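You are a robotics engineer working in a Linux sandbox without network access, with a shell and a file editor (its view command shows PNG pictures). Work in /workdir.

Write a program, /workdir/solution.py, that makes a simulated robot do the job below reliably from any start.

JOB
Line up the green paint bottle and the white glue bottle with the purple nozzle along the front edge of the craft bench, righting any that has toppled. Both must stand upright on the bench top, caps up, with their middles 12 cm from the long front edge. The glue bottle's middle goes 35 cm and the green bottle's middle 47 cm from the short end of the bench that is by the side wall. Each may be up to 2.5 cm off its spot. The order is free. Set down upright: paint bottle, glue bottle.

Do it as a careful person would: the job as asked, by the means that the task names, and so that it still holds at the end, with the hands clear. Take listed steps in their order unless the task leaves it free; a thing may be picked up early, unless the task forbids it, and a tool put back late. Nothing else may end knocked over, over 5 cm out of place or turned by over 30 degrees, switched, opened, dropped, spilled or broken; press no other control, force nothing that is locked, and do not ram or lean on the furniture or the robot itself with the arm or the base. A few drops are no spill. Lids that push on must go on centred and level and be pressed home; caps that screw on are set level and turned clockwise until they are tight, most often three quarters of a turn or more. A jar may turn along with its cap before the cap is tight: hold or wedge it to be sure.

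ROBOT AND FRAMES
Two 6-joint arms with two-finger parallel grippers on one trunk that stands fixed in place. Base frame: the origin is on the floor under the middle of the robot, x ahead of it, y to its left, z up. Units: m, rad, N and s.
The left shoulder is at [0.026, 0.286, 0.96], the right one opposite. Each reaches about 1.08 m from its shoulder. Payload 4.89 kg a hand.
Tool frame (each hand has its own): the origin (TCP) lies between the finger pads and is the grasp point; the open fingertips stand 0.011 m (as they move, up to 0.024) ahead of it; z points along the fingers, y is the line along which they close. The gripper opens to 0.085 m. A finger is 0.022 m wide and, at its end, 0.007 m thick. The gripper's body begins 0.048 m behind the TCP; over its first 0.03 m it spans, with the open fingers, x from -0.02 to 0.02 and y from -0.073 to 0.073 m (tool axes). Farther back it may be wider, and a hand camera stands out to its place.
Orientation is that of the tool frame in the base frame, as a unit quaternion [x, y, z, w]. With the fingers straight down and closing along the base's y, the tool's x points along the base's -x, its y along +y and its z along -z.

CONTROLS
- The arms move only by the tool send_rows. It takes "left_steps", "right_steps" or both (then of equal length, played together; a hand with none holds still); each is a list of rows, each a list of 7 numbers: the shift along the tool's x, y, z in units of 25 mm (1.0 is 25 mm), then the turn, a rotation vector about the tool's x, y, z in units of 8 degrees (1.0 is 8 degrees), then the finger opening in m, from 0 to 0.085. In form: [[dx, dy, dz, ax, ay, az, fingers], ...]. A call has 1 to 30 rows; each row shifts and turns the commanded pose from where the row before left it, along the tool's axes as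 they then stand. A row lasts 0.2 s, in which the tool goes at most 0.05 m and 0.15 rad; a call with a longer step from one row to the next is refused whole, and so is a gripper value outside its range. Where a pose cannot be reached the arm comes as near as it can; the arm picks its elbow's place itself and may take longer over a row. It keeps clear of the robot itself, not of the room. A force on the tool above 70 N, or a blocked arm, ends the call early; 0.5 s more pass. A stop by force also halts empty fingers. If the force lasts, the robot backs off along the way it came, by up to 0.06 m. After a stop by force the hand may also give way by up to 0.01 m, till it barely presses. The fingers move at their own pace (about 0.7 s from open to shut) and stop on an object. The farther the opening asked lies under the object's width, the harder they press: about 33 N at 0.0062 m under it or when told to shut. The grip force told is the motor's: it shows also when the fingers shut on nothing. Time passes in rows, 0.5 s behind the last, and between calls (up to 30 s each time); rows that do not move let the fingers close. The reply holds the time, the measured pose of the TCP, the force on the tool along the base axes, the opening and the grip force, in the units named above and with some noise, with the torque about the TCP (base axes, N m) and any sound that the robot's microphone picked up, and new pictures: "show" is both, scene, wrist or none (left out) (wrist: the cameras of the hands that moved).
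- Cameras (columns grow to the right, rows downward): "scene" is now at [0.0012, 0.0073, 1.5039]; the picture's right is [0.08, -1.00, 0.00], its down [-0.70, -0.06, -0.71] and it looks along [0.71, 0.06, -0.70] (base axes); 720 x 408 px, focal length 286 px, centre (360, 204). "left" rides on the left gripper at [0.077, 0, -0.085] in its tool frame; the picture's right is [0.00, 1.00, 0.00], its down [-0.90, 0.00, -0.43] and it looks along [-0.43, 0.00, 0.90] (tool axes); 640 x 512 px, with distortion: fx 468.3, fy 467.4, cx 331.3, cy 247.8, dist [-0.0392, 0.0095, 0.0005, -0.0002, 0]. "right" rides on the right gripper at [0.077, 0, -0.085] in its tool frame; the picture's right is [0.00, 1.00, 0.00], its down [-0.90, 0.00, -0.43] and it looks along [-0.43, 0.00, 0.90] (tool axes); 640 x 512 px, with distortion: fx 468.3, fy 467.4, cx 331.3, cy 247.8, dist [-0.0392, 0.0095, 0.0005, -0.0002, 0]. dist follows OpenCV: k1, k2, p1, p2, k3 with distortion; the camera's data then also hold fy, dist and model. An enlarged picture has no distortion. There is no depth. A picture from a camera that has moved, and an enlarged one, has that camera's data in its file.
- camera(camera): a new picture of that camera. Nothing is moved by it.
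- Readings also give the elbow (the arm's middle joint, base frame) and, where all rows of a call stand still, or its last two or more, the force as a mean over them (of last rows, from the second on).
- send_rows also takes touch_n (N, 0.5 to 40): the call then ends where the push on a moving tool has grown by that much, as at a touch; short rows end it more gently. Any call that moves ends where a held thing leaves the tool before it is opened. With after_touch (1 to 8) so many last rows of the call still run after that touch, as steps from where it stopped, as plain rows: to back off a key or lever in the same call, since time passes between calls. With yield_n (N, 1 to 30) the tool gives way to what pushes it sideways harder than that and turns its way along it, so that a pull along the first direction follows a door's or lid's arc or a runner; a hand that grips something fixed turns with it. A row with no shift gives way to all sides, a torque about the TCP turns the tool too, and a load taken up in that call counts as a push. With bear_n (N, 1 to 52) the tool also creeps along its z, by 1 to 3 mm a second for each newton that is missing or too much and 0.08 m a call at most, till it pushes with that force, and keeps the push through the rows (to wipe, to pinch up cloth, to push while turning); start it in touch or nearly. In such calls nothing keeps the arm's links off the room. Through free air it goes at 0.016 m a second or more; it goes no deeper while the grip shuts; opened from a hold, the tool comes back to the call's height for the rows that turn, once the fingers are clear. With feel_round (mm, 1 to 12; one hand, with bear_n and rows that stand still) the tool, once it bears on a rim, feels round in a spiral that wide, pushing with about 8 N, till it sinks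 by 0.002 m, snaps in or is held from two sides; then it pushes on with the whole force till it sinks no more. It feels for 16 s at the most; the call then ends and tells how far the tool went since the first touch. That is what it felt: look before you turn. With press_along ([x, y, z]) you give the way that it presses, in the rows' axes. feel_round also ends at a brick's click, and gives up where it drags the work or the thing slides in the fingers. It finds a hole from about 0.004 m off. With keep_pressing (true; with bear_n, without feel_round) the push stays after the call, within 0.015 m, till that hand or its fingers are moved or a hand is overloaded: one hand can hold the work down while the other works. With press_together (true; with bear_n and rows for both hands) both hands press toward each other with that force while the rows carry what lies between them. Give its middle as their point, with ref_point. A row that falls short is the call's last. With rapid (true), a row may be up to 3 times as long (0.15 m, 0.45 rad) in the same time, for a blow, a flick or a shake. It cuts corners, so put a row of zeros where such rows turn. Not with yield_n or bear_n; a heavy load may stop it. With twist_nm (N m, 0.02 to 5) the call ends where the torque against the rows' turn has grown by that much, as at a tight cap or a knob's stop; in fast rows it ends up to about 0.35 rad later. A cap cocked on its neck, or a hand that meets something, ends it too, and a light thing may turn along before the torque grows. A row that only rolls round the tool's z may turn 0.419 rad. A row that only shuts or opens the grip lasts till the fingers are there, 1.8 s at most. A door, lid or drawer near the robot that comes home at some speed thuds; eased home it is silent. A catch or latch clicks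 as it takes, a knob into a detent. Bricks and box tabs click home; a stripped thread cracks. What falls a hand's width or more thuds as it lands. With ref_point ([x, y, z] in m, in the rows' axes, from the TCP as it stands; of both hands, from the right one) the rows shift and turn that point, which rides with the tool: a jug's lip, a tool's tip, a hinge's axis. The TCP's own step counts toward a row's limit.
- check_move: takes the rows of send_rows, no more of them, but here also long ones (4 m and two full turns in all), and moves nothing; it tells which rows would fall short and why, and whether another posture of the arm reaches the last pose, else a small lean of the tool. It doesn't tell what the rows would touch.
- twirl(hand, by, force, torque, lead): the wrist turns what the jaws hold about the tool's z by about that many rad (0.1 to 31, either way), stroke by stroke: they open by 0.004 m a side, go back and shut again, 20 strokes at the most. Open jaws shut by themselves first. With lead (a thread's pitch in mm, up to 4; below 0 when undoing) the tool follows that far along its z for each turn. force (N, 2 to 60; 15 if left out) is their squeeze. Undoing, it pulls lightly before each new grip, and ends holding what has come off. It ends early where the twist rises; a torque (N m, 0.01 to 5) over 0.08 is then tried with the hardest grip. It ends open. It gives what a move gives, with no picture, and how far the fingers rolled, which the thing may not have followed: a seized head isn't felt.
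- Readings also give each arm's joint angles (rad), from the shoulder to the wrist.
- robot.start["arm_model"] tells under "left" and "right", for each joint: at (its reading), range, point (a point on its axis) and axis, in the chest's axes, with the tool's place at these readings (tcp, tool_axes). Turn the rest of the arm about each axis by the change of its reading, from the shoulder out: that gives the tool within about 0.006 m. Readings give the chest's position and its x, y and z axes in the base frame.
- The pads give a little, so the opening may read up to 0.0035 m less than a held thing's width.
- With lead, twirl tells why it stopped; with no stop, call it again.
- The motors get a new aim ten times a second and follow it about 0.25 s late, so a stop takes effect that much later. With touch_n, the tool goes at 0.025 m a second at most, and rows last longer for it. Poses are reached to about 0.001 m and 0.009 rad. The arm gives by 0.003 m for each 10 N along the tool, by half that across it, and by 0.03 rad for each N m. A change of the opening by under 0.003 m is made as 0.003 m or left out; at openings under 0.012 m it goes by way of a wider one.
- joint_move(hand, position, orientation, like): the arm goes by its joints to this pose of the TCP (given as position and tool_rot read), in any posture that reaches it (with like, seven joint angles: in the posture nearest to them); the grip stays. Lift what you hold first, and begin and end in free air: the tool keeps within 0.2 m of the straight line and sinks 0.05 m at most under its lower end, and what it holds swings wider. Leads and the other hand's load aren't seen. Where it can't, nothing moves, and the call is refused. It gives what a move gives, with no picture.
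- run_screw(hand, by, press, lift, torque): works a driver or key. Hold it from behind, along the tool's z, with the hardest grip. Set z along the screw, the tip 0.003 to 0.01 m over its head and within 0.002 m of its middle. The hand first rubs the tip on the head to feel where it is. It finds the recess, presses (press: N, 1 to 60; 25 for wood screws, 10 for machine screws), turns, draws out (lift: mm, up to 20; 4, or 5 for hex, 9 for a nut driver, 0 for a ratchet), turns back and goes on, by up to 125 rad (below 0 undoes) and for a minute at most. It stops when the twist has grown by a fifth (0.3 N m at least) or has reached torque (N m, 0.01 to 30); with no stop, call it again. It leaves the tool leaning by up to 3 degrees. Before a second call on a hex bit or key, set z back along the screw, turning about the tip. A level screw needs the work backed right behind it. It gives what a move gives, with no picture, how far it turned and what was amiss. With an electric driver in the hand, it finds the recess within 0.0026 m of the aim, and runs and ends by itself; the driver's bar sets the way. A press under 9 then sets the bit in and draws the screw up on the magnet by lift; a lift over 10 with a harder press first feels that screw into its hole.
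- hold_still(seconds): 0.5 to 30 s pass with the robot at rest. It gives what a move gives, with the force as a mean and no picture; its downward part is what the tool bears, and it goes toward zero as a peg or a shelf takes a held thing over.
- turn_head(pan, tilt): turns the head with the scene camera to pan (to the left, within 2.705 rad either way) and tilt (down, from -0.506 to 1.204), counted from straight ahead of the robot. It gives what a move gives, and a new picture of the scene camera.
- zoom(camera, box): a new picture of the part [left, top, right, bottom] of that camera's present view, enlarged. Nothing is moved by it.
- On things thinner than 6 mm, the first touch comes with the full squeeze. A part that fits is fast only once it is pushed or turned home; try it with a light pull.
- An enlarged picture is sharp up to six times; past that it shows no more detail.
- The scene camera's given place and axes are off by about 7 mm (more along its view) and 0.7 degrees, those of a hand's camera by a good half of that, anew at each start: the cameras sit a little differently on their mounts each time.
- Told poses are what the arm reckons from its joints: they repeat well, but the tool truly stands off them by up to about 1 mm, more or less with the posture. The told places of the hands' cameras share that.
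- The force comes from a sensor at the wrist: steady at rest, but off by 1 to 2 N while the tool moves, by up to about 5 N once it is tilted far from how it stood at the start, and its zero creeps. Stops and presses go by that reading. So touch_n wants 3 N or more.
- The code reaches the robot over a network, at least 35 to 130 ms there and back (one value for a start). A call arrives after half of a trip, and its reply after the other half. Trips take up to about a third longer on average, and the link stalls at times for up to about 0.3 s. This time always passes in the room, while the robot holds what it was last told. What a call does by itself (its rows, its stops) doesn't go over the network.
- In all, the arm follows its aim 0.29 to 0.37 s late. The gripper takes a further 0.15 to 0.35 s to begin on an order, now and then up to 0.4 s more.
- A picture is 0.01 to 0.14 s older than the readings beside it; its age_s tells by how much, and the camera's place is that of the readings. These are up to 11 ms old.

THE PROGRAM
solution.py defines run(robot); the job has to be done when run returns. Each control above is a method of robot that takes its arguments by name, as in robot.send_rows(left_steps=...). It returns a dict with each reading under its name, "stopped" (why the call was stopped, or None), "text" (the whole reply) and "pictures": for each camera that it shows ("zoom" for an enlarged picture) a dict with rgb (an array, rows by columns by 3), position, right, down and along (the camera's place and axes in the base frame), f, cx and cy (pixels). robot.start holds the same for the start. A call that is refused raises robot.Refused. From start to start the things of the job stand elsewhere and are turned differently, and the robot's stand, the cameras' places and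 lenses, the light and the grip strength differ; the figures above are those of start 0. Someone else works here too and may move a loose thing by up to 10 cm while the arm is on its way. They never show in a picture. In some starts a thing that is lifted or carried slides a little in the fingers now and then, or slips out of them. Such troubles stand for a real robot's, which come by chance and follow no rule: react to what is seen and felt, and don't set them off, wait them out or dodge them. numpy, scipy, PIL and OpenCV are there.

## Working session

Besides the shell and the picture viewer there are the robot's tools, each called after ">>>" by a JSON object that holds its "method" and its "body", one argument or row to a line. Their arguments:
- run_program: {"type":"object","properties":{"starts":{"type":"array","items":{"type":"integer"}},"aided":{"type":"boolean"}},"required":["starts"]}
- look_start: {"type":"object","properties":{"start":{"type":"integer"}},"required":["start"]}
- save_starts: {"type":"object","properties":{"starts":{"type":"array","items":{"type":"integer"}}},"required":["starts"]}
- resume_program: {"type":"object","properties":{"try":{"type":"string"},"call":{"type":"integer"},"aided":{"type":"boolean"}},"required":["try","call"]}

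Start 0 reads:
time: 0.0
left_position: [0.5367, 0.161, 1.1818]
left_tool_rot: [0.0, 1.0, 0.0, 0.0]
left_ft_force: [0.0, 0.0, 0.0]
left_wrist_torque: [0.0, 0.0, 0.0]
left_gripper_width: 0.0851
left_grasp_force: 0.1
left_joint angles: [0.248, 0.084, 0.0, 1.384, 1.468, 1.571, 0.248]
left_elbow: [0.0929, 0.4039, 1.383]
right_position: [0.5182, -0.2132, 1.2175]
right_tool_rot: [0.0, 1.0, 0.0, 0.0]
right_ft_force: [0.0, 0.0, 0.0]
right_wrist_torque: [0.0, 0.0, 0.0]
right_gripper_width: 0.0851
right_grasp_force: 0.1
right_joint angles: [0.155, 0.0, 0.0, 1.379, 1.379, 1.571, 0.155]
right_elbow: [0.0591, -0.4132, 1.385]
chest position: [-0.0001, -0.0001, 0.9599]
chest axes: [[1.0, -0.0004, 0.0], [0.0004, 1.0, 0.0], [0.0, 0.0, 1.0]]
head pan, tilt: [0.084, 0.778]
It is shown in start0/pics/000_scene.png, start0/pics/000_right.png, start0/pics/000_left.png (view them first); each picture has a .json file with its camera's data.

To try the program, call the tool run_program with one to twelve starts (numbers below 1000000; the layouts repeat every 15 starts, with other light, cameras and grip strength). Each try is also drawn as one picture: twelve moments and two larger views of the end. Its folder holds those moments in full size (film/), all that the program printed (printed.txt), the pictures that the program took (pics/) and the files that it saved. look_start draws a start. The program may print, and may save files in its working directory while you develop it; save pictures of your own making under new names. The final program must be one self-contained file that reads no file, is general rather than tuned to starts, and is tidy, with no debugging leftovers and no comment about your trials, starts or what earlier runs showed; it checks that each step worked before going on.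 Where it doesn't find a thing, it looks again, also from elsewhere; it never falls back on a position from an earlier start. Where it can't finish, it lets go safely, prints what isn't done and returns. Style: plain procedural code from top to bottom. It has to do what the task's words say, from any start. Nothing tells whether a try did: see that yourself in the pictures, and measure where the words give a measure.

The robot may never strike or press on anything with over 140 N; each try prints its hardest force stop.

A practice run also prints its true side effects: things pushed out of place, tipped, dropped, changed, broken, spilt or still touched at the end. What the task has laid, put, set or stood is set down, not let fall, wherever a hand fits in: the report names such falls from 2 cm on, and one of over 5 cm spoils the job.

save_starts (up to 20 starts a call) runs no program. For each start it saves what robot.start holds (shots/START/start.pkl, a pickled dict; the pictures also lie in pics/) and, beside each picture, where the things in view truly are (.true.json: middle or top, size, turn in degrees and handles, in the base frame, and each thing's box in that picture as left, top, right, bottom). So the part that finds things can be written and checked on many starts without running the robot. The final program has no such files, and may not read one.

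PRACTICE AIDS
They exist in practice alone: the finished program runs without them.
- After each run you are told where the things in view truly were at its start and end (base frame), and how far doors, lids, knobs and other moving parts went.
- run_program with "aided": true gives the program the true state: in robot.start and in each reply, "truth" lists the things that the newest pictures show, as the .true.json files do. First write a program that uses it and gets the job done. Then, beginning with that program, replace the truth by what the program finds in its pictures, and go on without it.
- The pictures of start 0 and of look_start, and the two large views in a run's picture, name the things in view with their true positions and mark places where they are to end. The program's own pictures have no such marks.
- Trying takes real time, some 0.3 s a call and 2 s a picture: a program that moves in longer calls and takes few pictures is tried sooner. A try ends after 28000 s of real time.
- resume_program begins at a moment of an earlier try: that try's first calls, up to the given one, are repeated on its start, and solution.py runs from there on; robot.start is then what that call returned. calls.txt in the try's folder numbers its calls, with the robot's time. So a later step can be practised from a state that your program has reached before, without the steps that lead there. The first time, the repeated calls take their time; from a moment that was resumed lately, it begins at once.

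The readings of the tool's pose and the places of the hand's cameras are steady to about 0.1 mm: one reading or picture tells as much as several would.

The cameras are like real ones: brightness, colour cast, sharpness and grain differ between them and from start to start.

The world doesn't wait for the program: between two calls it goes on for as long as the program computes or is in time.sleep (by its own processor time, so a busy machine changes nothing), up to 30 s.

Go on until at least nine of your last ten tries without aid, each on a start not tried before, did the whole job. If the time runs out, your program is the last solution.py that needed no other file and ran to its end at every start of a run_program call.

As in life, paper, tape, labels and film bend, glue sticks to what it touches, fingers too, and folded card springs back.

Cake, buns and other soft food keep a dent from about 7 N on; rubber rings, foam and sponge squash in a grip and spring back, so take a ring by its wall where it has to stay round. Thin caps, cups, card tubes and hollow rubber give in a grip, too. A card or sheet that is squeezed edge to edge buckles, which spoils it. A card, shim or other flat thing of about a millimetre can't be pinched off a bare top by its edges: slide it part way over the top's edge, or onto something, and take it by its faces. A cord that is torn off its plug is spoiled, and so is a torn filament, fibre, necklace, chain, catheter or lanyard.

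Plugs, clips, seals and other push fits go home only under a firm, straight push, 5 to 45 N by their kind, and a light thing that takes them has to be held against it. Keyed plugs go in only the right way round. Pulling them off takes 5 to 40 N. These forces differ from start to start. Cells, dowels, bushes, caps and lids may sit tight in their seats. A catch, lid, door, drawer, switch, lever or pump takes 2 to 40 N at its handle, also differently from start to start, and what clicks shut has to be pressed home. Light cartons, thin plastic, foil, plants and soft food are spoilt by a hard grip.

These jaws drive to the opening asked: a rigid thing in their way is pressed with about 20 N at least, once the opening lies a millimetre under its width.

```bash
cd /workdir; ls -laR . | head -50; cat start0/pics/*.json; nproc; python3 -c "import cv2, scipy, numpy; print(cv2.__version__, scipy.__version__, numpy.__version__)"
```

```text
.:
total 16
drwxr-xr-x  4 agent agent 4096 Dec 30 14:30 .
drwxr-xr-x 22 root  root  4096 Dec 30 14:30 ..
drwxr-xr-x  2 agent agent 4096 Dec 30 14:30 pics
drwxr-xr-x  3 agent agent 4096 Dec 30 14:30 start0

./pics:
total 8
drwxr-xr-x 2 agent agent 4096 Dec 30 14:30 .
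drwxr-xr-x 4 agent agent 4096 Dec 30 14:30 ..

./start0:
total 12
drwxr-xr-x 3 agent agent 4096 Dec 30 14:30 .
drwxr-xr-x 4 agent agent 4096 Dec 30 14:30 ..
drwxr-xr-x 2 agent agent 4096 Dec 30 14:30 pics

./start0/pics:
total 1216
drwxr-xr-x 2 agent agent   4096 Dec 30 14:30 .
drwxr-xr-x 3 agent agent   4096 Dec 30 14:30 ..
-rw-r--r-- 1 agent agent    274 Jan  1  1970 000_left.json
-rw-r--r-- 1 agent agent 355834 Jan  1  1970 000_left.png
-rw-r--r-- 1 agent agent    273 Jan  1  1970 000_right.json
-rw-r--r-- 1 agent agent 423316 Jan  1  1970 000_right.png
-rw-r--r-- 1 agent agent    197 Jan  1  1970 000_scene.json
-rw-r--r-- 1 agent agent 438283 Jan  1  1970 000_scene.png
{"position": [0.4604, 0.1621, 1.2663], "right": [-0.0001, 1.0, 0.0001], "down": [0.9021, 0.0001, 0.4314], "along": [0.4314, 0.0002, -0.9021], "f": 468.3, "cx": 331.3, "cy": 247.8, "fy": 467.4, "dist": [-0.0392, 0.0095, 0.0005, -0.0002, 0], "model": "radial", "age_s": 0.036}{"position": [0.4411, -0.2128, 1.3019], "right": [-0.0002, 1.0, 0.0003], "down": [0.9024, -0.0, 0.4309], "along": [0.4309, 0.0003, -0.9024], "f": 468.3, "cx": 331.3, "cy": 247.8, "fy": 467.4, "dist": [-0.0392, 0.0095, 0.0005, -0.0002, 0], "model": "radial", "age_s": 0.048}{"position": [0.0012, 0.0073, 1.5039], "right": [0.0828, -0.9966, 0.0], "down": [-0.6992, -0.0581, -0.7125], "along": [0.7101, 0.059, -0.7017], "f": 285.7, "cx": 360.0, "cy": 204.0, "age_s": 0.036}2
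4.12.0 1.16.1 2.3.5
```

View /workdir/start0/pics/000_scene.png

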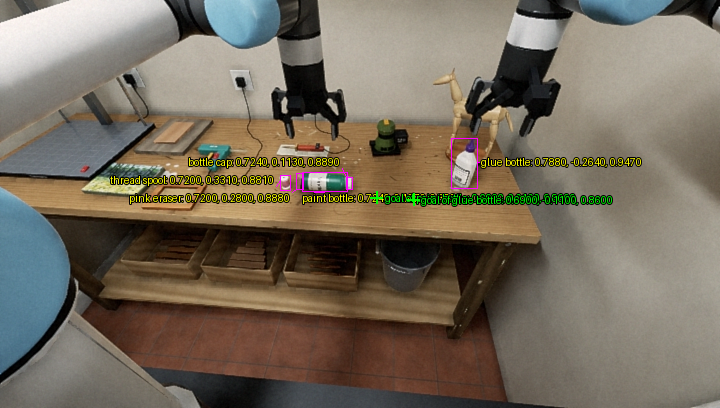

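View /workdir/start0/pics/000_right.png

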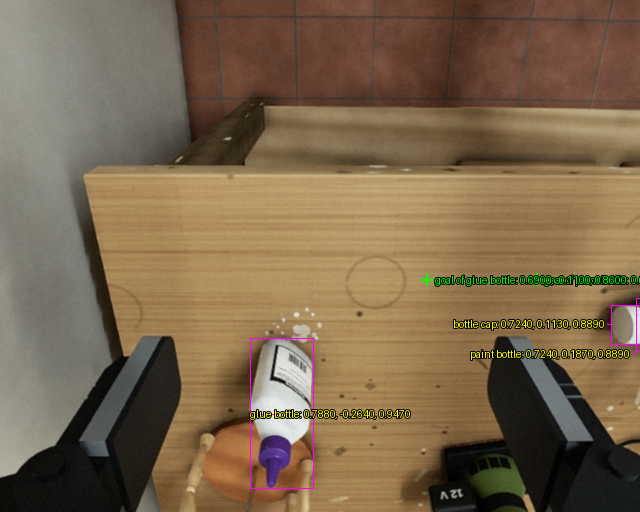

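View /workdir/start0/pics/000_left.png

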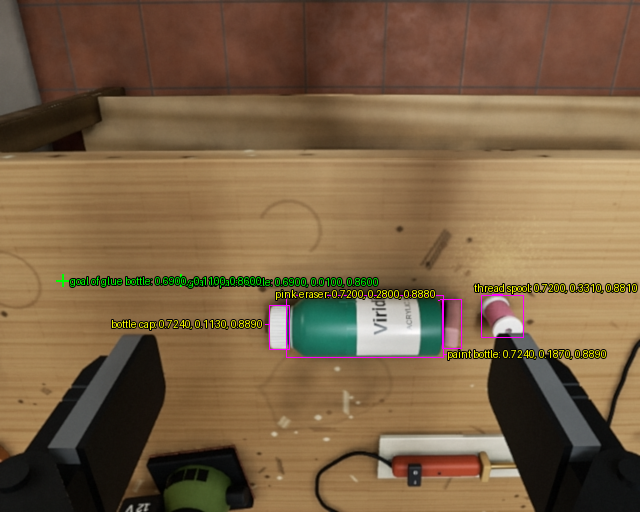

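>>> {"method": "save_starts", "body": {
  "starts": [0,1,2,3,4,5,6,7,8,9,10,11,12,13,14]
}}

```text
shots/0: start.pkl, pics/000_scene.true.json, pics/000_right.true.json, pics/000_left.true.json
shots/1: start.pkl, pics/000_scene.true.json, pics/000_right.true.json, pics/000_left.true.json
shots/2: start.pkl, pics/000_scene.true.json, pics/000_right.true.json, pics/000_left.true.json
shots/3: start.pkl, pics/000_scene.true.json, pics/000_right.true.json, pics/000_left.true.json
shots/4: start.pkl, pics/000_scene.true.json, pics/000_right.true.json, pics/000_left.true.json
shots/5: start.pkl, pics/000_scene.true.json, pics/000_right.true.json, pics/000_left.true.json
shots/6: start.pkl, pics/000_scene.true.json, pics/000_right.true.json, pics/000_left.true.json
shots/7: start.pkl, pics/000_scene.true.json, pics/000_right.true.json, pics/000_left.true.json
shots/8: start.pkl, pics/000_scene.true.json, pics/000_right.true.json, pics/000_left.true.json
shots/9: start.pkl, pics/000_scene.true.json, pics/000_right.true.json, pics/000_left.true.json
shots/10: start.pkl, pics/000_scene.true.json, pics/000_right.true.json, pics/000_left.true.json
shots/11: start.pkl, pics/000_scene.true.json, pics/000_right.true.json, pics/000_left.true.json
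shots/12: start.pkl, pics/000_scene.true.json, pics/000_right.true.json, pics/000_left.true.json
shots/13: start.pkl, pics/000_scene.true.json, pics/000_right.true.json, pics/000_left.true.json
shots/14: start.pkl, pics/000_scene.true.json, pics/000_right.true.json, pics/000_left.true.json
```

```bash
cd /workdir; ls shots/0 shots/0/pics; cat shots/0/pics/*.true.json; python3 -c "
import pickle
s=pickle.load(open('shots/0/start.pkl','rb'))
for k,v in s.items():
    if k=='pictures':
        for c,p in v.items(): print(c,{a:(b if a!='rgb' else b.shape) for a,b in p.items()})
    else: print(k,':',v)
"
```

```text
shots/0:
pics
start.pkl

shots/0/pics:
000_left.json
000_left.png
000_left.true.json
000_right.json
000_right.png
000_right.true.json
000_scene.json
000_scene.png
000_scene.true.json
{"time_s": 0.0, "things": [{"name": "paint bottle", "centre": [0.724, 0.187, 0.889], "size": [0.058, 0.058, 0.158], "yaw": 180.0, "tilt": 90, "foot_top_z": [0.855, 0.922], "box": [286, 295, 443, 357]}, {"name": "craft bench", "top": [0.875, 0.52, 0.86], "size": [1.92, 0.58], "yaw": -90.0}, {"name": "glue bottle", "centre": [0.788, -0.264, 0.947], "size": [0.066, 0.042, 0.175], "yaw": 44.0, "tilt": 0, "foot_top_z": [0.86, 1.035]}, {"name": "bottle cap", "centre": [0.724, 0.113, 0.889], "size": [0.04, 0.04, 0.016], "yaw": 180.0, "tilt": 90, "foot_top_z": [0.865, 0.912], "box": [269, 305, 289, 349]}, {"name": "pink eraser", "centre": [0.72, 0.28, 0.888], "size": [0.055, 0.022, 0.014], "yaw": 92.0, "tilt": 106, "foot_top_z": [0.86, 0.917], "box": [442, 299, 461, 348]}, {"name": "thread spool", "centre": [0.72, 0.331, 0.881], "size": [0.028, 0.028, 0.043], "yaw": -90.0, "tilt": 0, "foot_top_z": [0.86, 0.903], "box": [481, 295, 523, 337]}]}{"time_s": 0.0, "things": [{"name": "paint bottle",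 "centre": [0.724, 0.187, 0.889], "size": [0.058, 0.058, 0.158], "yaw": 180.0, "tilt": 90, "foot_top_z": [0.855, 0.922], "box": [636, 298, 665, 351]}, {"name": "craft bench", "top": [0.875, 0.52, 0.86], "size": [1.92, 0.58], "yaw": -90.0}, {"name": "glue bottle", "centre": [0.788, -0.264, 0.947], "size": [0.066, 0.042, 0.175], "yaw": 44.0, "tilt": 0, "foot_top_z": [0.86, 1.035], "box": [250, 338, 313, 488]}, {"name": "bottle cap", "centre": [0.724, 0.113, 0.889], "size": [0.04, 0.04, 0.016], "yaw": 180.0, "tilt": 90, "foot_top_z": [0.865, 0.912], "box": [611, 305, 648, 344]}, {"name": "pink eraser", "centre": [0.72, 0.28, 0.888], "size": [0.055, 0.022, 0.014], "yaw": 92.0, "tilt": 106, "foot_top_z": [0.86, 0.917]}, {"name": "thread spool", "centre": [0.72, 0.331, 0.881], "size": [0.028, 0.028, 0.043], "yaw": -90.0, "tilt": 0, "foot_top_z": [0.86, 0.903]}]}{"time_s": 0.0, "things": [{"name": "paint bottle", "centre": [0.724, 0.187, 0.889], "size": [0.058, 0.058, 0.158], "yaw": 180.0, "tilt": 90, "foot_top_z": [0.855, 0.922], "box": [302, 172, 347, 191]}, {"name": "craft bench", "top": [0.875, 0.52, 0.86], "size": [1.92, 0.58], "yaw": -90.0}, {"name": "glue bottle", "centre": [0.788, -0.264, 0.947], "size": [0.066, 0.042, 0.175], "yaw": 44.0, "tilt": 0, "foot_top_z": [0.86, 1.035], "box": [451, 138, 477, 188]}, {"name": "bottle cap", "centre": [0.724, 0.113, 0.889], "size": [0.04, 0.04, 0.016], "yaw": 180.0, "tilt": 90, "foot_top_z": [0.865, 0.912], "box": [346, 177, 352, 189]}, {"name": "pink eraser", "centre": [0.72, 0.28, 0.888], "size": [0.055, 0.022, 0.014], "yaw": 92.0, "tilt": 106, "foot_top_z": [0.86, 0.917], "box": [296, 173, 303, 189]}, {"name": "thread spool", "centre": [0.72, 0.331, 0.881], "size": [0.028, 0.028, 0.043], "yaw": -90.0, "tilt": 0, "foot_top_z": [0.86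, 0.903], "box": [280, 175, 290, 190]}]}stopped : None
text : time: 0.0
left_position: [0.5367, 0.161, 1.1818]
left_tool_rot: [0.0, 1.0, 0.0, 0.0]
left_ft_force: [0.0, 0.0, 0.0]
left_wrist_torque: [0.0, 0.0, 0.0]
left_gripper_width: 0.0851
left_grasp_force: 0.1
left_joint angles: [0.248, 0.084, 0.0, 1.384, 1.468, 1.571, 0.248]
left_elbow: [0.0929, 0.4039, 1.383]
right_position: [0.5182, -0.2132, 1.2175]
right_tool_rot: [0.0, 1.0, 0.0, 0.0]
right_ft_force: [0.0, 0.0, 0.0]
right_wrist_torque: [0.0, 0.0, 0.0]
right_gripper_width: 0.0851
right_grasp_force: 0.1
right_joint angles: [0.155, 0.0, 0.0, 1.379, 1.379, 1.571, 0.155]
right_elbow: [0.0591, -0.4132, 1.385]
chest position: [-0.0001, -0.0001, 0.9599]
chest axes: [[1.0, -0.0004, 0.0], [0.0004, 1.0, 0.0], [0.0, 0.0, 1.0]]
head pan, tilt: [0.084, 0.778]
time : 0.0
left_position : [0.5367, 0.161, 1.1818]
left_tool_rot : [0.0, 1.0, 0.0, 0.0]
left_ft_force : [0.0, 0.0, 0.0]
left_wrist_torque : [0.0, 0.0, 0.0]
left_gripper_width : 0.0851
left_grasp_force : 0.1
left_joint angles : [0.248, 0.084, 0.0, 1.384, 1.468, 1.571, 0.248]
left_elbow : [0.0929, 0.4039, 1.383]
right_position : [0.5182, -0.2132, 1.2175]
right_tool_rot : [0.0, 1.0, 0.0, 0.0]
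right_ft_force : [0.0, 0.0, 0.0]
right_wrist_torque : [0.0, 0.0, 0.0]
right_gripper_width : 0.0851
right_grasp_force : 0.1
right_joint angles : [0.155, 0.0, 0.0, 1.379, 1.379, 1.571, 0.155]
right_elbow : [0.0591, -0.4132, 1.385]
chest position : [-0.0001, -0.0001, 0.9599]
chest axes : [[1.0, -0.0004, 0.0], [0.0004, 1.0, 0.0], [0.0, 0.0, 1.0]]
head pan, tilt : [0.084, 0.778]
scene {'position': array([1.2000e-03, 7.3000e-03, 1.5039e+00]), 'right': array([ 0.0828, -0.9966,  0.    ]), 'down': array([-0.6992, -0.0581, -0.7125]), 'along': array([ 0.7101,  0.059 , -0.7017]), 'f': 285.7, 'cx': 360.0, 'cy': 204.0, 'age_s': 0.036, 'rgb': (408, 720, 3)}
right {'position': array([ 0.4411, -0.2128,  1.3019]), 'right': array([-2.e-04,  1.e+00,  3.e-04]), 'down': array([ 0.9024, -0.    ,  0.4309]), 'along': array([ 4.309e-01,  3.000e-04, -9.024e-01]), 'f': 468.3, 'cx': 331.3, 'cy': 247.8, 'fy': 467.4, 'dist': array([-0.0392,  0.0095,  0.0005, -0.0002,  0.    ]), 'model': 'radial', 'age_s': 0.048, 'rgb': (512, 640, 3)}
left {'position': array([0.4604, 0.1621, 1.2663]), 'right': array([-1.e-04,  1.e+00,  1.e-04]), 'down': array([9.021e-01, 1.000e-04, 4.314e-01]), 'along': array([ 4.314e-01,  2.000e-04, -9.021e-01]), 'f': 468.3, 'cx': 331.3, 'cy': 247.8, 'fy': 467.4, 'dist': array([-0.0392,  0.0095,  0.0005, -0.0002,  0.    ]), 'model': 'radial', 'age_s': 0.036, 'rgb': (512, 640, 3)}
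arm_model : {'left': {'at': [0.24731, 0.08412, 0.0, 1.38352, 1.46765, 1.57062, 0.24731], 'range': [[-2.96706, 2.96706], [-1.65806, 1.95477], [0.0, 0.0], [0.03491, 2.86234], [-1.15192, 4.76475], [-2.96706, 2.96706], [-3.05433, 3.05433]], 'point': [[0.06, 0.42, 0.0], [0.0262, 0.2862, 0.0], [0.0262, 0.2862, 0.0], [0.0929, 0.4045, 0.4235], [0.4709, 0.309, 0.4639], [0.4398, 0.1859, 0.4639], [0.5368, 0.1614, 0.3639]], 'axis': [[0.0, 0.0, -1.0], [0.2448, 0.9696, 0.0], [0.0, 0.0, 0.0], [0.2448, 0.9696, 0.0], [-0.2448, -0.9696, 0.0], [0.9696, -0.2448, 0.0], [0.0001, 0.0002, 1.0]], 'slides': [False, False, False, False, False, False, False], 'tcp': [0.5368, 0.1614, 0.2218], 'tool_axes': [[-1.0, -0.0001, 0.0001], [-0.0001, 1.0, -0.0002], [-0.0001, -0.0002, -1.0]]}, 'right': {'at': [0.15481, 0.00052, 0.0, 1.37846, 1.37846, 1.5708, 0.15499], 'range': [[-2.96706, 2.96706], [-1.65806, 1.95477], [0.0, 0.0], [0.03491, 2.86234], [-1.15192, 4.76475], [-2.96706, 2.96706], [-3.05433, 3.05433]], 'point': [[0.06, -0.42, 0.0], [0.0387, -0.2837, 0.0], [0.0387, -0.2837, 0.0], [0.0591, -0.4131, 0.425], [0.4393, -0.3537, 0.4997], [0.4198, -0.2283, 0.4997], [0.5185, -0.2128, 0.3997]], 'axis': [[0.0, 0.0, 1.0], [-0.1541, 0.988, 0.0], [0.0, 0.0, 0.0], [-0.1541, 0.988, 0.0], [0.1541, -0.988, 0.0], [-0.9881, -0.1541, 0.0006], [-0.0006, 0.0, -1.0]], 'slides': [False, False, False, False, False, False, False], 'tcp': [0.5184, -0.2129, 0.2576], 'tool_axes': [[-1.0, 0.0002, 0.0006], [0.0002, 1.0, 0.0], [-0.0006, 0.0, -1.0]]}}
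```

```bash
cd /workdir; python3 -c "
import pickle,json
for i in range(15):
    s=pickle.load(open(f'shots/{i}/start.pkl','rb'))
    print('==',i,s['left_position'],s['right_position'],s['chest position'],s['head pan, tilt'], s['pictures']['scene']['f'], s['pictures']['left']['f'], s['pictures']['scene']['position'])
    seen={}
    for c in ['scene','left','right']:
        for t in json.load(open(f'shots/{i}/pics/000_{c}.true.json'))['things']:
            t.pop('box',None); seen[t['name']]=t
    for t in seen.values(): print('  ',list(t.values()))
"
python3 -c "
from PIL import Image
for k,r in enumerate([range(0,6),range(6,12),range(12,15)]):
    im=Image.new('RGB',(1440,408*3))
    for j,i in enumerate(r):
        im.paste(Image.open(f'/workdir/shots/{i}/pics/000_scene.png'),((j%2)*720,(j//2)*408))
    im.save(f'/tmp/m{k}.png')
"
```

```text
== 0 [0.5367, 0.161, 1.1818] [0.5182, -0.2132, 1.2175] [-0.0001, -0.0001, 0.9599] [0.084, 0.778] 285.7 468.3 [1.2000e-03 7.3000e-03 1.5039e+00]
   ['paint bottle', [0.724, 0.187, 0.889], [0.058, 0.058, 0.158], 180.0, 90, [0.855, 0.922]]
   ['craft bench', [0.875, 0.52, 0.86], [1.92, 0.58], -90.0]
   ['glue bottle', [0.788, -0.264, 0.947], [0.066, 0.042, 0.175], 44.0, 0, [0.86, 1.035]]
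   ['bottle cap', [0.724, 0.113, 0.889], [0.04, 0.04, 0.016], 180.0, 90, [0.865, 0.912]]
   ['pink eraser', [0.72, 0.28, 0.888], [0.055, 0.022, 0.014], 92.0, 106, [0.86, 0.917]]
   ['thread spool', [0.72, 0.331, 0.881], [0.028, 0.028, 0.043], -90.0, 0, [0.86, 0.903]]
== 1 [0.1461, 0.7911, 1.146] [0.474, 0.0142, 1.168] [-0.0, 0.0, 0.96] [0.771, 0.522] 303.6 468.3 [-0.0161  0.068   1.5278]
   ['paint bottle', [0.344, 0.68, 0.889], [0.058, 0.058, 0.158], -135.0, 90, [0.855, 0.922]]
   ['craft bench', [0.215, 1.022, 0.86], [1.92, 0.58], -45.0]
   ['glue bottle', [0.699, 0.415, 0.947], [0.066, 0.042, 0.175], 86.0, 0, [0.86, 1.035]]
   ['thread spool', [0.24, 0.778, 0.881], [0.028, 0.028, 0.043], -45.0, 0, [0.86, 0.903]]
   ['pink eraser', [0.275, 0.742, 0.888], [0.055, 0.022, 0.014], 137.0, 106, [0.86, 0.917]]
   ['glue gun switch', [0.115, 1.064, 0.892], [[0.114, 1.063, 0.896]], 'turns', [-0.71, 0.71, 0.0], [0.115, 1.065, 0.889], -12.0, [-12.0, 12.0]]
   ['small picture frame', [-0.064, 0.969, 0.867], [0.16, 0.12, 0.014], -43.0, 0, [0.86, 0.874]]
   ['bottle cap', [0.397, 0.627, 0.889], [0.04, 0.04, 0.016], -135.0, 90, [0.865, 0.912]]
   ['pyrography pen', [0.399, 0.923, 0.879], [0.171, 0.028, 0.024], -45.0, 0, [0.867, 0.891]]
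   ['pyrography pen switch', [0.441, 0.88, 0.89], [[0.441, 0.879, 0.894]], 'turns', [-0.71, 0.71, 0.0], [0.442, 0.88, 0.887], -12.0, [-12.0, 12.0]]
   ['pen rest tile', [0.399, 0.923, 0.863], [0.2, 0.07, 0.007], -45.0, 0, [0.86, 0.867]]
   ['glue gun trigger', [0.097, 1.098, 0.875], [[0.092, 1.102, 0.875]], 'slides', [0.71, -0.71, 0.0], -0.0, [0.0, 0.012]]
   ['glue gun', [0.112, 1.088, 0.875], [0.22, 0.137, 0.032], -45.0, 1, [0.858, 0.893]]
   ['glue gun cord', [0.241, 1.106, 0.877], [[0.122, 0.923, 0.863], [0.358, 1.309, 0.937], [0.358, 1.309, 0.919], [0.054, 0.99, 0.863]], 1.009]
== 2 [0.5214, 0.2049, 1.143] [0.5263, -0.191, 1.186] [-0.0002, -0.0001, 0.96] [-0.129, 0.667] 260.3 468.3 [ 0.0059 -0.0119  1.514 ]
   ['paint bottle', [0.724, 0.187, 0.889], [0.058, 0.058, 0.158], 180.0, 90, [0.855, 0.922]]
   ['craft bench', [0.875, 0.52, 0.86], [1.92, 0.58], -90.0]
   ['glue bottle', [0.737, -0.235, 0.947], [0.066, 0.042, 0.175], -138.0, 0, [0.86, 1.035]]
   ['pink eraser', [0.72, 0.28, 0.888], [0.055, 0.022, 0.014], 92.0, 106, [0.86, 0.917]]
   ['bottle cap', [0.724, 0.113, 0.889], [0.04, 0.04, 0.016], 180.0, 90, [0.865, 0.912]]
   ['thread spool', [0.72, 0.331, 0.881], [0.028, 0.028, 0.043], -90.0, 0, [0.86, 0.903]]
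== 3 [0.4588, 0.1188, 1.1942] [0.5779, -0.2855, 1.1678] [-0.0001, 0.0001, 0.9601] [-0.087, 0.487] 255.8 468.3 [ 0.0121 -0.0086  1.5312]
   ['paint bottle', [0.724, 0.137, 0.889], [0.058, 0.058, 0.158], 180.0, 90, [0.855, 0.922]]
   ['craft bench', [0.875, 0.47, 0.86], [1.92, 0.58], -90.0]
   ['glue bottle', [0.738, -0.245, 0.947], [0.066, 0.042, 0.175], 168.0, 0, [0.86, 1.035]]
   ['horse near hindleg', [0.9, -0.413, 0.995], [[0.9, -0.413, 0.996]], 'turns', [0.94, -0.34, 0.0], [0.902, -0.407, 1.032], 0.0, [-40.0, 70.0]]
   ['horse near foreleg', [0.943, -0.294, 0.995], [[0.943, -0.294, 0.996]], 'turns', [0.94, -0.34, 0.0], [0.943, -0.294, 1.032], -0.0, [-40.0, 70.0]]
   ['bottle cap', [0.724, 0.063, 0.889], [0.04, 0.04, 0.016], 180.0, 90, [0.865, 0.912]]
   ['horse neck', [0.986, -0.275, 1.101], [[0.986, -0.276, 1.1]], 'turns', [0.94, -0.34, 0.0], [0.98, -0.293, 1.065], -0.0, [-70.0, 15.0]]
   ['pink eraser', [0.72, 0.23, 0.888], [0.055, 0.022, 0.014], 92.0, 106, [0.86, 0.917]]
   ['wooden model horse', [0.954, -0.363, 0.969], [0.159, 0.15, 0.218], -110.0, 0, [0.86, 1.078]]
   ['horse near hind cannon', [0.898, -0.418, 0.914], [[0.898, -0.418, 0.925]], 'turns', [0.94, -0.34, 0.0], [0.898, -0.418, 0.956], -0.0, [-80.0, 20.0]]
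   ['horse head', [1.003, -0.229, 1.125], [[1.002, -0.23, 1.125]], 'turns', [0.94, -0.34, 0.0], [0.993, -0.257, 1.14], -0.0, [-30.0, 30.0]]
   ['thread spool', [0.72, 0.281, 0.881], [0.028, 0.028, 0.043], -90.0, 0, [0.86, 0.903]]
   ['horse near fore cannon', [0.943, -0.294, 0.914], [[0.943, -0.294, 0.925]], 'turns', [0.94, -0.34, 0.0], [0.943, -0.294, 0.956], -0.0, [-80.0, 20.0]]
== 4 [0.5105, 0.2305, 1.1549] [0.4459, -0.1611, 1.2412] [0.0001, -0.0001, 0.9601] [-0.168, 0.529] 253.8 468.3 [ 0.0099 -0.0162  1.5271]
   ['paint bottle', [0.724, 0.187, 0.889], [0.058, 0.058, 0.158], 180.0, 90, [0.855, 0.922]]
   ['craft bench', [0.875, 0.52, 0.86], [1.92, 0.58], -90.0]
   ['glue bottle', [0.781, -0.237, 0.947], [0.066, 0.042, 0.175], -122.0, 0, [0.86, 1.035]]
   ['pink eraser', [0.72, 0.28, 0.888], [0.055, 0.022, 0.014], 92.0, 106, [0.86, 0.917]]
   ['thread spool', [0.72, 0.331, 0.881], [0.028, 0.028, 0.043], -90.0, 0, [0.86, 0.903]]
   ['bottle cap', [0.724, 0.113, 0.889], [0.04, 0.04, 0.016], 180.0, 90, [0.865, 0.912]]
== 5 [0.5148, 0.2213, 1.2237] [0.5017, -0.2499, 1.2391] [-0.0, 0.0001, 0.9599] [0.021, 0.792] 334.6 468.3 [7.0000e-04 1.9000e-03 1.5026e+00]
   ['paint bottle', [0.724, 0.187, 0.889], [0.058, 0.058, 0.158], 180.0, 90, [0.855, 0.922]]
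   ['craft bench', [0.875, 0.52, 0.86], [1.92, 0.58], -90.0]
   ['glue bottle', [0.761, -0.193, 0.947], [0.066, 0.042, 0.175], 137.0, 0, [0.86, 1.035]]
   ['pink eraser', [0.72, 0.28, 0.888], [0.055, 0.022, 0.014], 92.0, 106, [0.86, 0.917]]
   ['bottle cap', [0.724, 0.113, 0.889], [0.04, 0.04, 0.016], 180.0, 90, [0.865, 0.912]]
   ['thread spool', [0.72, 0.331, 0.881], [0.028, 0.028, 0.043], -90.0, 0, [0.86, 0.903]]
== 6 [0.462, 0.1089, 1.1786] [0.4872, -0.2766, 1.1824] [0.0001, 0.0001, 0.96] [-0.136, 0.759] 273.4 468.3 [ 0.0016 -0.012   1.5056]
   ['paint bottle', [0.724, 0.137, 0.889], [0.058, 0.058, 0.158], 180.0, 90, [0.855, 0.922]]
   ['craft bench', [0.875, 0.47, 0.86], [1.92, 0.58], -90.0]
   ['glue bottle', [0.776, -0.304, 0.947], [0.066, 0.042, 0.175], -77.0, 0, [0.86, 1.035]]
   ['bottle cap', [0.724, 0.063, 0.889], [0.04, 0.04, 0.016], 180.0, 90, [0.865, 0.912]]
   ['pink eraser', [0.72, 0.23, 0.888], [0.055, 0.022, 0.014], 92.0, 106, [0.86, 0.917]]
   ['back room light switch rocker', [0.3, -0.635, 1.293], [[0.3, -0.636, 1.273]], 'turns', [-1.0, 0.0, 0.0], [0.3, -0.636, 1.293], 7.0, [-7.0, 7.0]]
   ['thread spool', [0.72, 0.281, 0.881], [0.028, 0.028, 0.043], -90.0, 0, [0.86, 0.903]]
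== 7 [0.4538, 0.1386, 1.2147] [0.4908, -0.2712, 1.2068] [0.0001, -0.0, 0.9601] [-0.272, 0.702] 324.8 468.3 [ 0.0051 -0.0255  1.5079]
   ['paint bottle', [0.724, 0.137, 0.889], [0.058, 0.058, 0.158], 180.0, 90, [0.855, 0.922]]
   ['craft bench', [0.875, 0.47, 0.86], [1.92, 0.58], -90.0]
   ['glue bottle', [0.763, -0.276, 0.947], [0.066, 0.042, 0.175], 153.0, 0, [0.86, 1.035]]
   ['back room light switch rocker', [0.3, -0.635, 1.293], [[0.3, -0.636, 1.273]], 'turns', [-1.0, 0.0, 0.0], [0.3, -0.636, 1.293], 7.0, [-7.0, 7.0]]
   ['pink eraser', [0.72, 0.23, 0.888], [0.055, 0.022, 0.014], 92.0, 106, [0.86, 0.917]]
   ['bottle cap', [0.724, 0.063, 0.889], [0.04, 0.04, 0.016], 180.0, 90, [0.865, 0.912]]
   ['thread spool', [0.72, 0.281, 0.881], [0.028, 0.028, 0.043], -90.0, 0, [0.86, 0.903]]
== 8 [0.5011, 0.251, 1.2158] [0.4489, -0.1526, 1.2328] [0.0, 0.0002, 0.96] [-0.269, 0.773] 272.3 468.3 [-1.5000e-03 -2.3300e-02  1.5043e+00]
   ['paint bottle', [0.724, 0.187, 0.889], [0.058, 0.058, 0.158], 180.0, 90, [0.855, 0.922]]
   ['craft bench', [0.875, 0.52, 0.86], [1.92, 0.58], -90.0]
   ['glue bottle', [0.798, -0.27, 0.947], [0.066, 0.042, 0.175], -153.0, 0, [0.86, 1.035]]
   ['pink eraser', [0.72, 0.28, 0.888], [0.055, 0.022, 0.014], 92.0, 106, [0.86, 0.917]]
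   ['thread spool', [0.72, 0.331, 0.881], [0.028, 0.028, 0.043], -90.0, 0, [0.86, 0.903]]
   ['bottle cap', [0.724, 0.113, 0.889], [0.04, 0.04, 0.016], 180.0, 90, [0.865, 0.912]]
== 9 [0.528, 0.1873, 1.1888] [0.5681, -0.2349, 1.158] [-0.0001, 0.0001, 0.9601] [-0.161, 0.668] 287.0 468.3 [ 0.0054 -0.0148  1.5138]
   ['paint bottle', [0.724, 0.187, 0.889], [0.058, 0.058, 0.158], 180.0, 90, [0.855, 0.922]]
   ['craft bench', [0.875, 0.52, 0.86], [1.92, 0.58], -90.0]
   ['glue bottle', [0.744, -0.25, 0.947], [0.066, 0.042, 0.175], 4.0, 0, [0.86, 1.035]]
   ['bottle cap', [0.724, 0.113, 0.889], [0.04, 0.04, 0.016], 180.0, 90, [0.865, 0.912]]
   ['pink eraser', [0.72, 0.28, 0.888], [0.055, 0.022, 0.014], 92.0, 106, [0.86, 0.917]]
   ['thread spool', [0.72, 0.331, 0.881], [0.028, 0.028, 0.043], -90.0, 0, [0.86, 0.903]]
   ['horse near hindleg', [0.9, -0.363, 0.995], [[0.9, -0.363, 0.996]], 'turns', [0.94, -0.34, 0.0], [0.902, -0.357, 1.032], 0.0, [-40.0, 70.0]]
   ['horse near foreleg', [0.943, -0.244, 0.995], [[0.943, -0.244, 0.996]], 'turns', [0.94, -0.34, 0.0], [0.943, -0.244, 1.032], -0.0, [-40.0, 70.0]]
   ['horse neck', [0.986, -0.225, 1.101], [[0.986, -0.226, 1.1]], 'turns', [0.94, -0.34, 0.0], [0.98, -0.243, 1.065], -0.0, [-70.0, 15.0]]
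   ['horse near hind cannon', [0.898, -0.368, 0.914], [[0.898, -0.368, 0.925]], 'turns', [0.94, -0.34, 0.0], [0.898, -0.368, 0.956], -0.0, [-80.0, 20.0]]
   ['wooden model horse', [0.954, -0.313, 0.969], [0.159, 0.15, 0.218], -110.0, 0, [0.86, 1.078]]
   ['horse head', [1.003, -0.179, 1.125], [[1.002, -0.18, 1.125]], 'turns', [0.94, -0.34, 0.0], [0.993, -0.207, 1.14], -0.0, [-30.0, 30.0]]
   ['horse near fore cannon', [0.943, -0.244, 0.914], [[0.943, -0.244, 0.925]], 'turns', [0.94, -0.34, 0.0], [0.943, -0.244, 0.956], -0.0, [-80.0, 20.0]]
== 10 [0.4499, 0.1488, 1.2311] [0.4734, -0.2993, 1.2203] [-0.0, -0.0, 0.96] [-0.077, 0.791] 261.2 468.3 [ 5.0000e-04 -6.7000e-03  1.5027e+00]
   ['paint bottle', [0.724, 0.137, 0.889], [0.058, 0.058, 0.158], 180.0, 90, [0.855, 0.922]]
   ['craft bench', [0.875, 0.47, 0.86], [1.92, 0.58], -90.0]
   ['glue bottle', [0.752, -0.254, 0.947], [0.066, 0.042, 0.175], -139.0, 0, [0.86, 1.035]]
   ['pink eraser', [0.72, 0.23, 0.888], [0.055, 0.022, 0.014], 92.0, 106, [0.86, 0.917]]
   ['bottle cap', [0.724, 0.063, 0.889], [0.04, 0.04, 0.016], 180.0, 90, [0.865, 0.912]]
== 11 [0.4975, 0.2591, 1.2358] [0.494, -0.2662, 1.185] [-0.0001, -0.0, 0.9601] [0.103, 0.653] 331.3 468.3 [0.0067 0.0095 1.5151]
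   ['paint bottle', [0.724, 0.187, 0.889], [0.058, 0.058, 0.158], 180.0, 90, [0.855, 0.922]]
   ['craft bench', [0.875, 0.52, 0.86], [1.92, 0.58], -90.0]
   ['glue bottle', [0.777, -0.198, 0.947], [0.066, 0.042, 0.175], 80.0, 0, [0.86, 1.035]]
   ['pink eraser', [0.72, 0.28, 0.888], [0.055, 0.022, 0.014], 92.0, 106, [0.86, 0.917]]
   ['thread spool', [0.72, 0.331, 0.881], [0.028, 0.028, 0.043], -90.0, 0, [0.86, 0.903]]
   ['bottle cap', [0.724, 0.113, 0.889], [0.04, 0.04, 0.016], 180.0, 90, [0.865, 0.912]]
== 12 [0.5206, 0.2079, 1.1741] [0.5338, -0.2652, 1.1633] [-0.0001, 0.0001, 0.9601] [0.005, 0.579] 329.7 468.3 [9.8000e-03 5.0000e-04 1.5222e+00]
   ['paint bottle', [0.724, 0.187, 0.889], [0.058, 0.058, 0.158], 180.0, 90, [0.855, 0.922]]
   ['craft bench', [0.875, 0.52, 0.86], [1.92, 0.58], -90.0]
   ['glue bottle', [0.751, -0.239, 0.947], [0.066, 0.042, 0.175], -172.0, 0, [0.86, 1.035]]
   ['pink eraser', [0.72, 0.28, 0.888], [0.055, 0.022, 0.014], 92.0, 106, [0.86, 0.917]]
   ['bottle cap', [0.724, 0.113, 0.889], [0.04, 0.04, 0.016], 180.0, 90, [0.865, 0.912]]
   ['thread spool', [0.72, 0.331, 0.881], [0.028, 0.028, 0.043], -90.0, 0, [0.86, 0.903]]
   ['horse near hindleg', [0.9, -0.363, 0.995], [[0.9, -0.363, 0.996]], 'turns', [0.94, -0.34, 0.0], [0.902, -0.357, 1.032], 0.0, [-40.0, 70.0]]
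   ['horse near foreleg', [0.943, -0.244, 0.995], [[0.943, -0.244, 0.996]], 'turns', [0.94, -0.34, 0.0], [0.943, -0.244, 1.032], -0.0, [-40.0, 70.0]]
== 13 [0.4283, 0.2031, 1.2374] [0.4948, -0.2636, 1.2166] [0.0002, -0.0001, 0.9602] [0.021, 0.595] 320.5 468.3 [0.0093 0.002  1.5207]
   ['paint bottle', [0.724, 0.187, 0.889], [0.058, 0.058, 0.158], 180.0, 90, [0.855, 0.922]]
   ['craft bench', [0.875, 0.52, 0.86], [1.92, 0.58], -90.0]
   ['glue bottle', [0.739, -0.264, 0.947], [0.066, 0.042, 0.175], 140.0, 0, [0.86, 1.035]]
== 14 [0.5188, 0.2133, 1.1697] [0.4946, -0.2638, 1.2165] [-0.0001, -0.0001, 0.9602] [-0.192, 0.862] 288.9 468.3 [-0.0047 -0.0159  1.4968]
   ['paint bottle', [0.724, 0.187, 0.889], [0.058, 0.058, 0.158], 180.0, 90, [0.855, 0.922]]
   ['craft bench', [0.875, 0.52, 0.86], [1.92, 0.58], -90.0]
   ['glue bottle', [0.746, -0.261, 0.947], [0.066, 0.042, 0.175], 91.0, 0, [0.86, 1.035]]
   ['pink eraser', [0.72, 0.28, 0.888], [0.055, 0.022, 0.014], 92.0, 106, [0.86, 0.917]]
   ['bottle cap', [0.724, 0.113, 0.889], [0.04, 0.04, 0.016], 180.0, 90, [0.865, 0.912]]
   ['thread spool', [0.72, 0.331, 0.881], [0.028, 0.028, 0.043], -90.0, 0, [0.86, 0.903]]
   ['back room light switch rocker', [0.3, -0.585, 1.293], [[0.3, -0.586, 1.273]], 'turns', [-1.0, 0.0, 0.0], [0.3, -0.586, 1.293], 7.0, [-7.0, 7.0]]
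```

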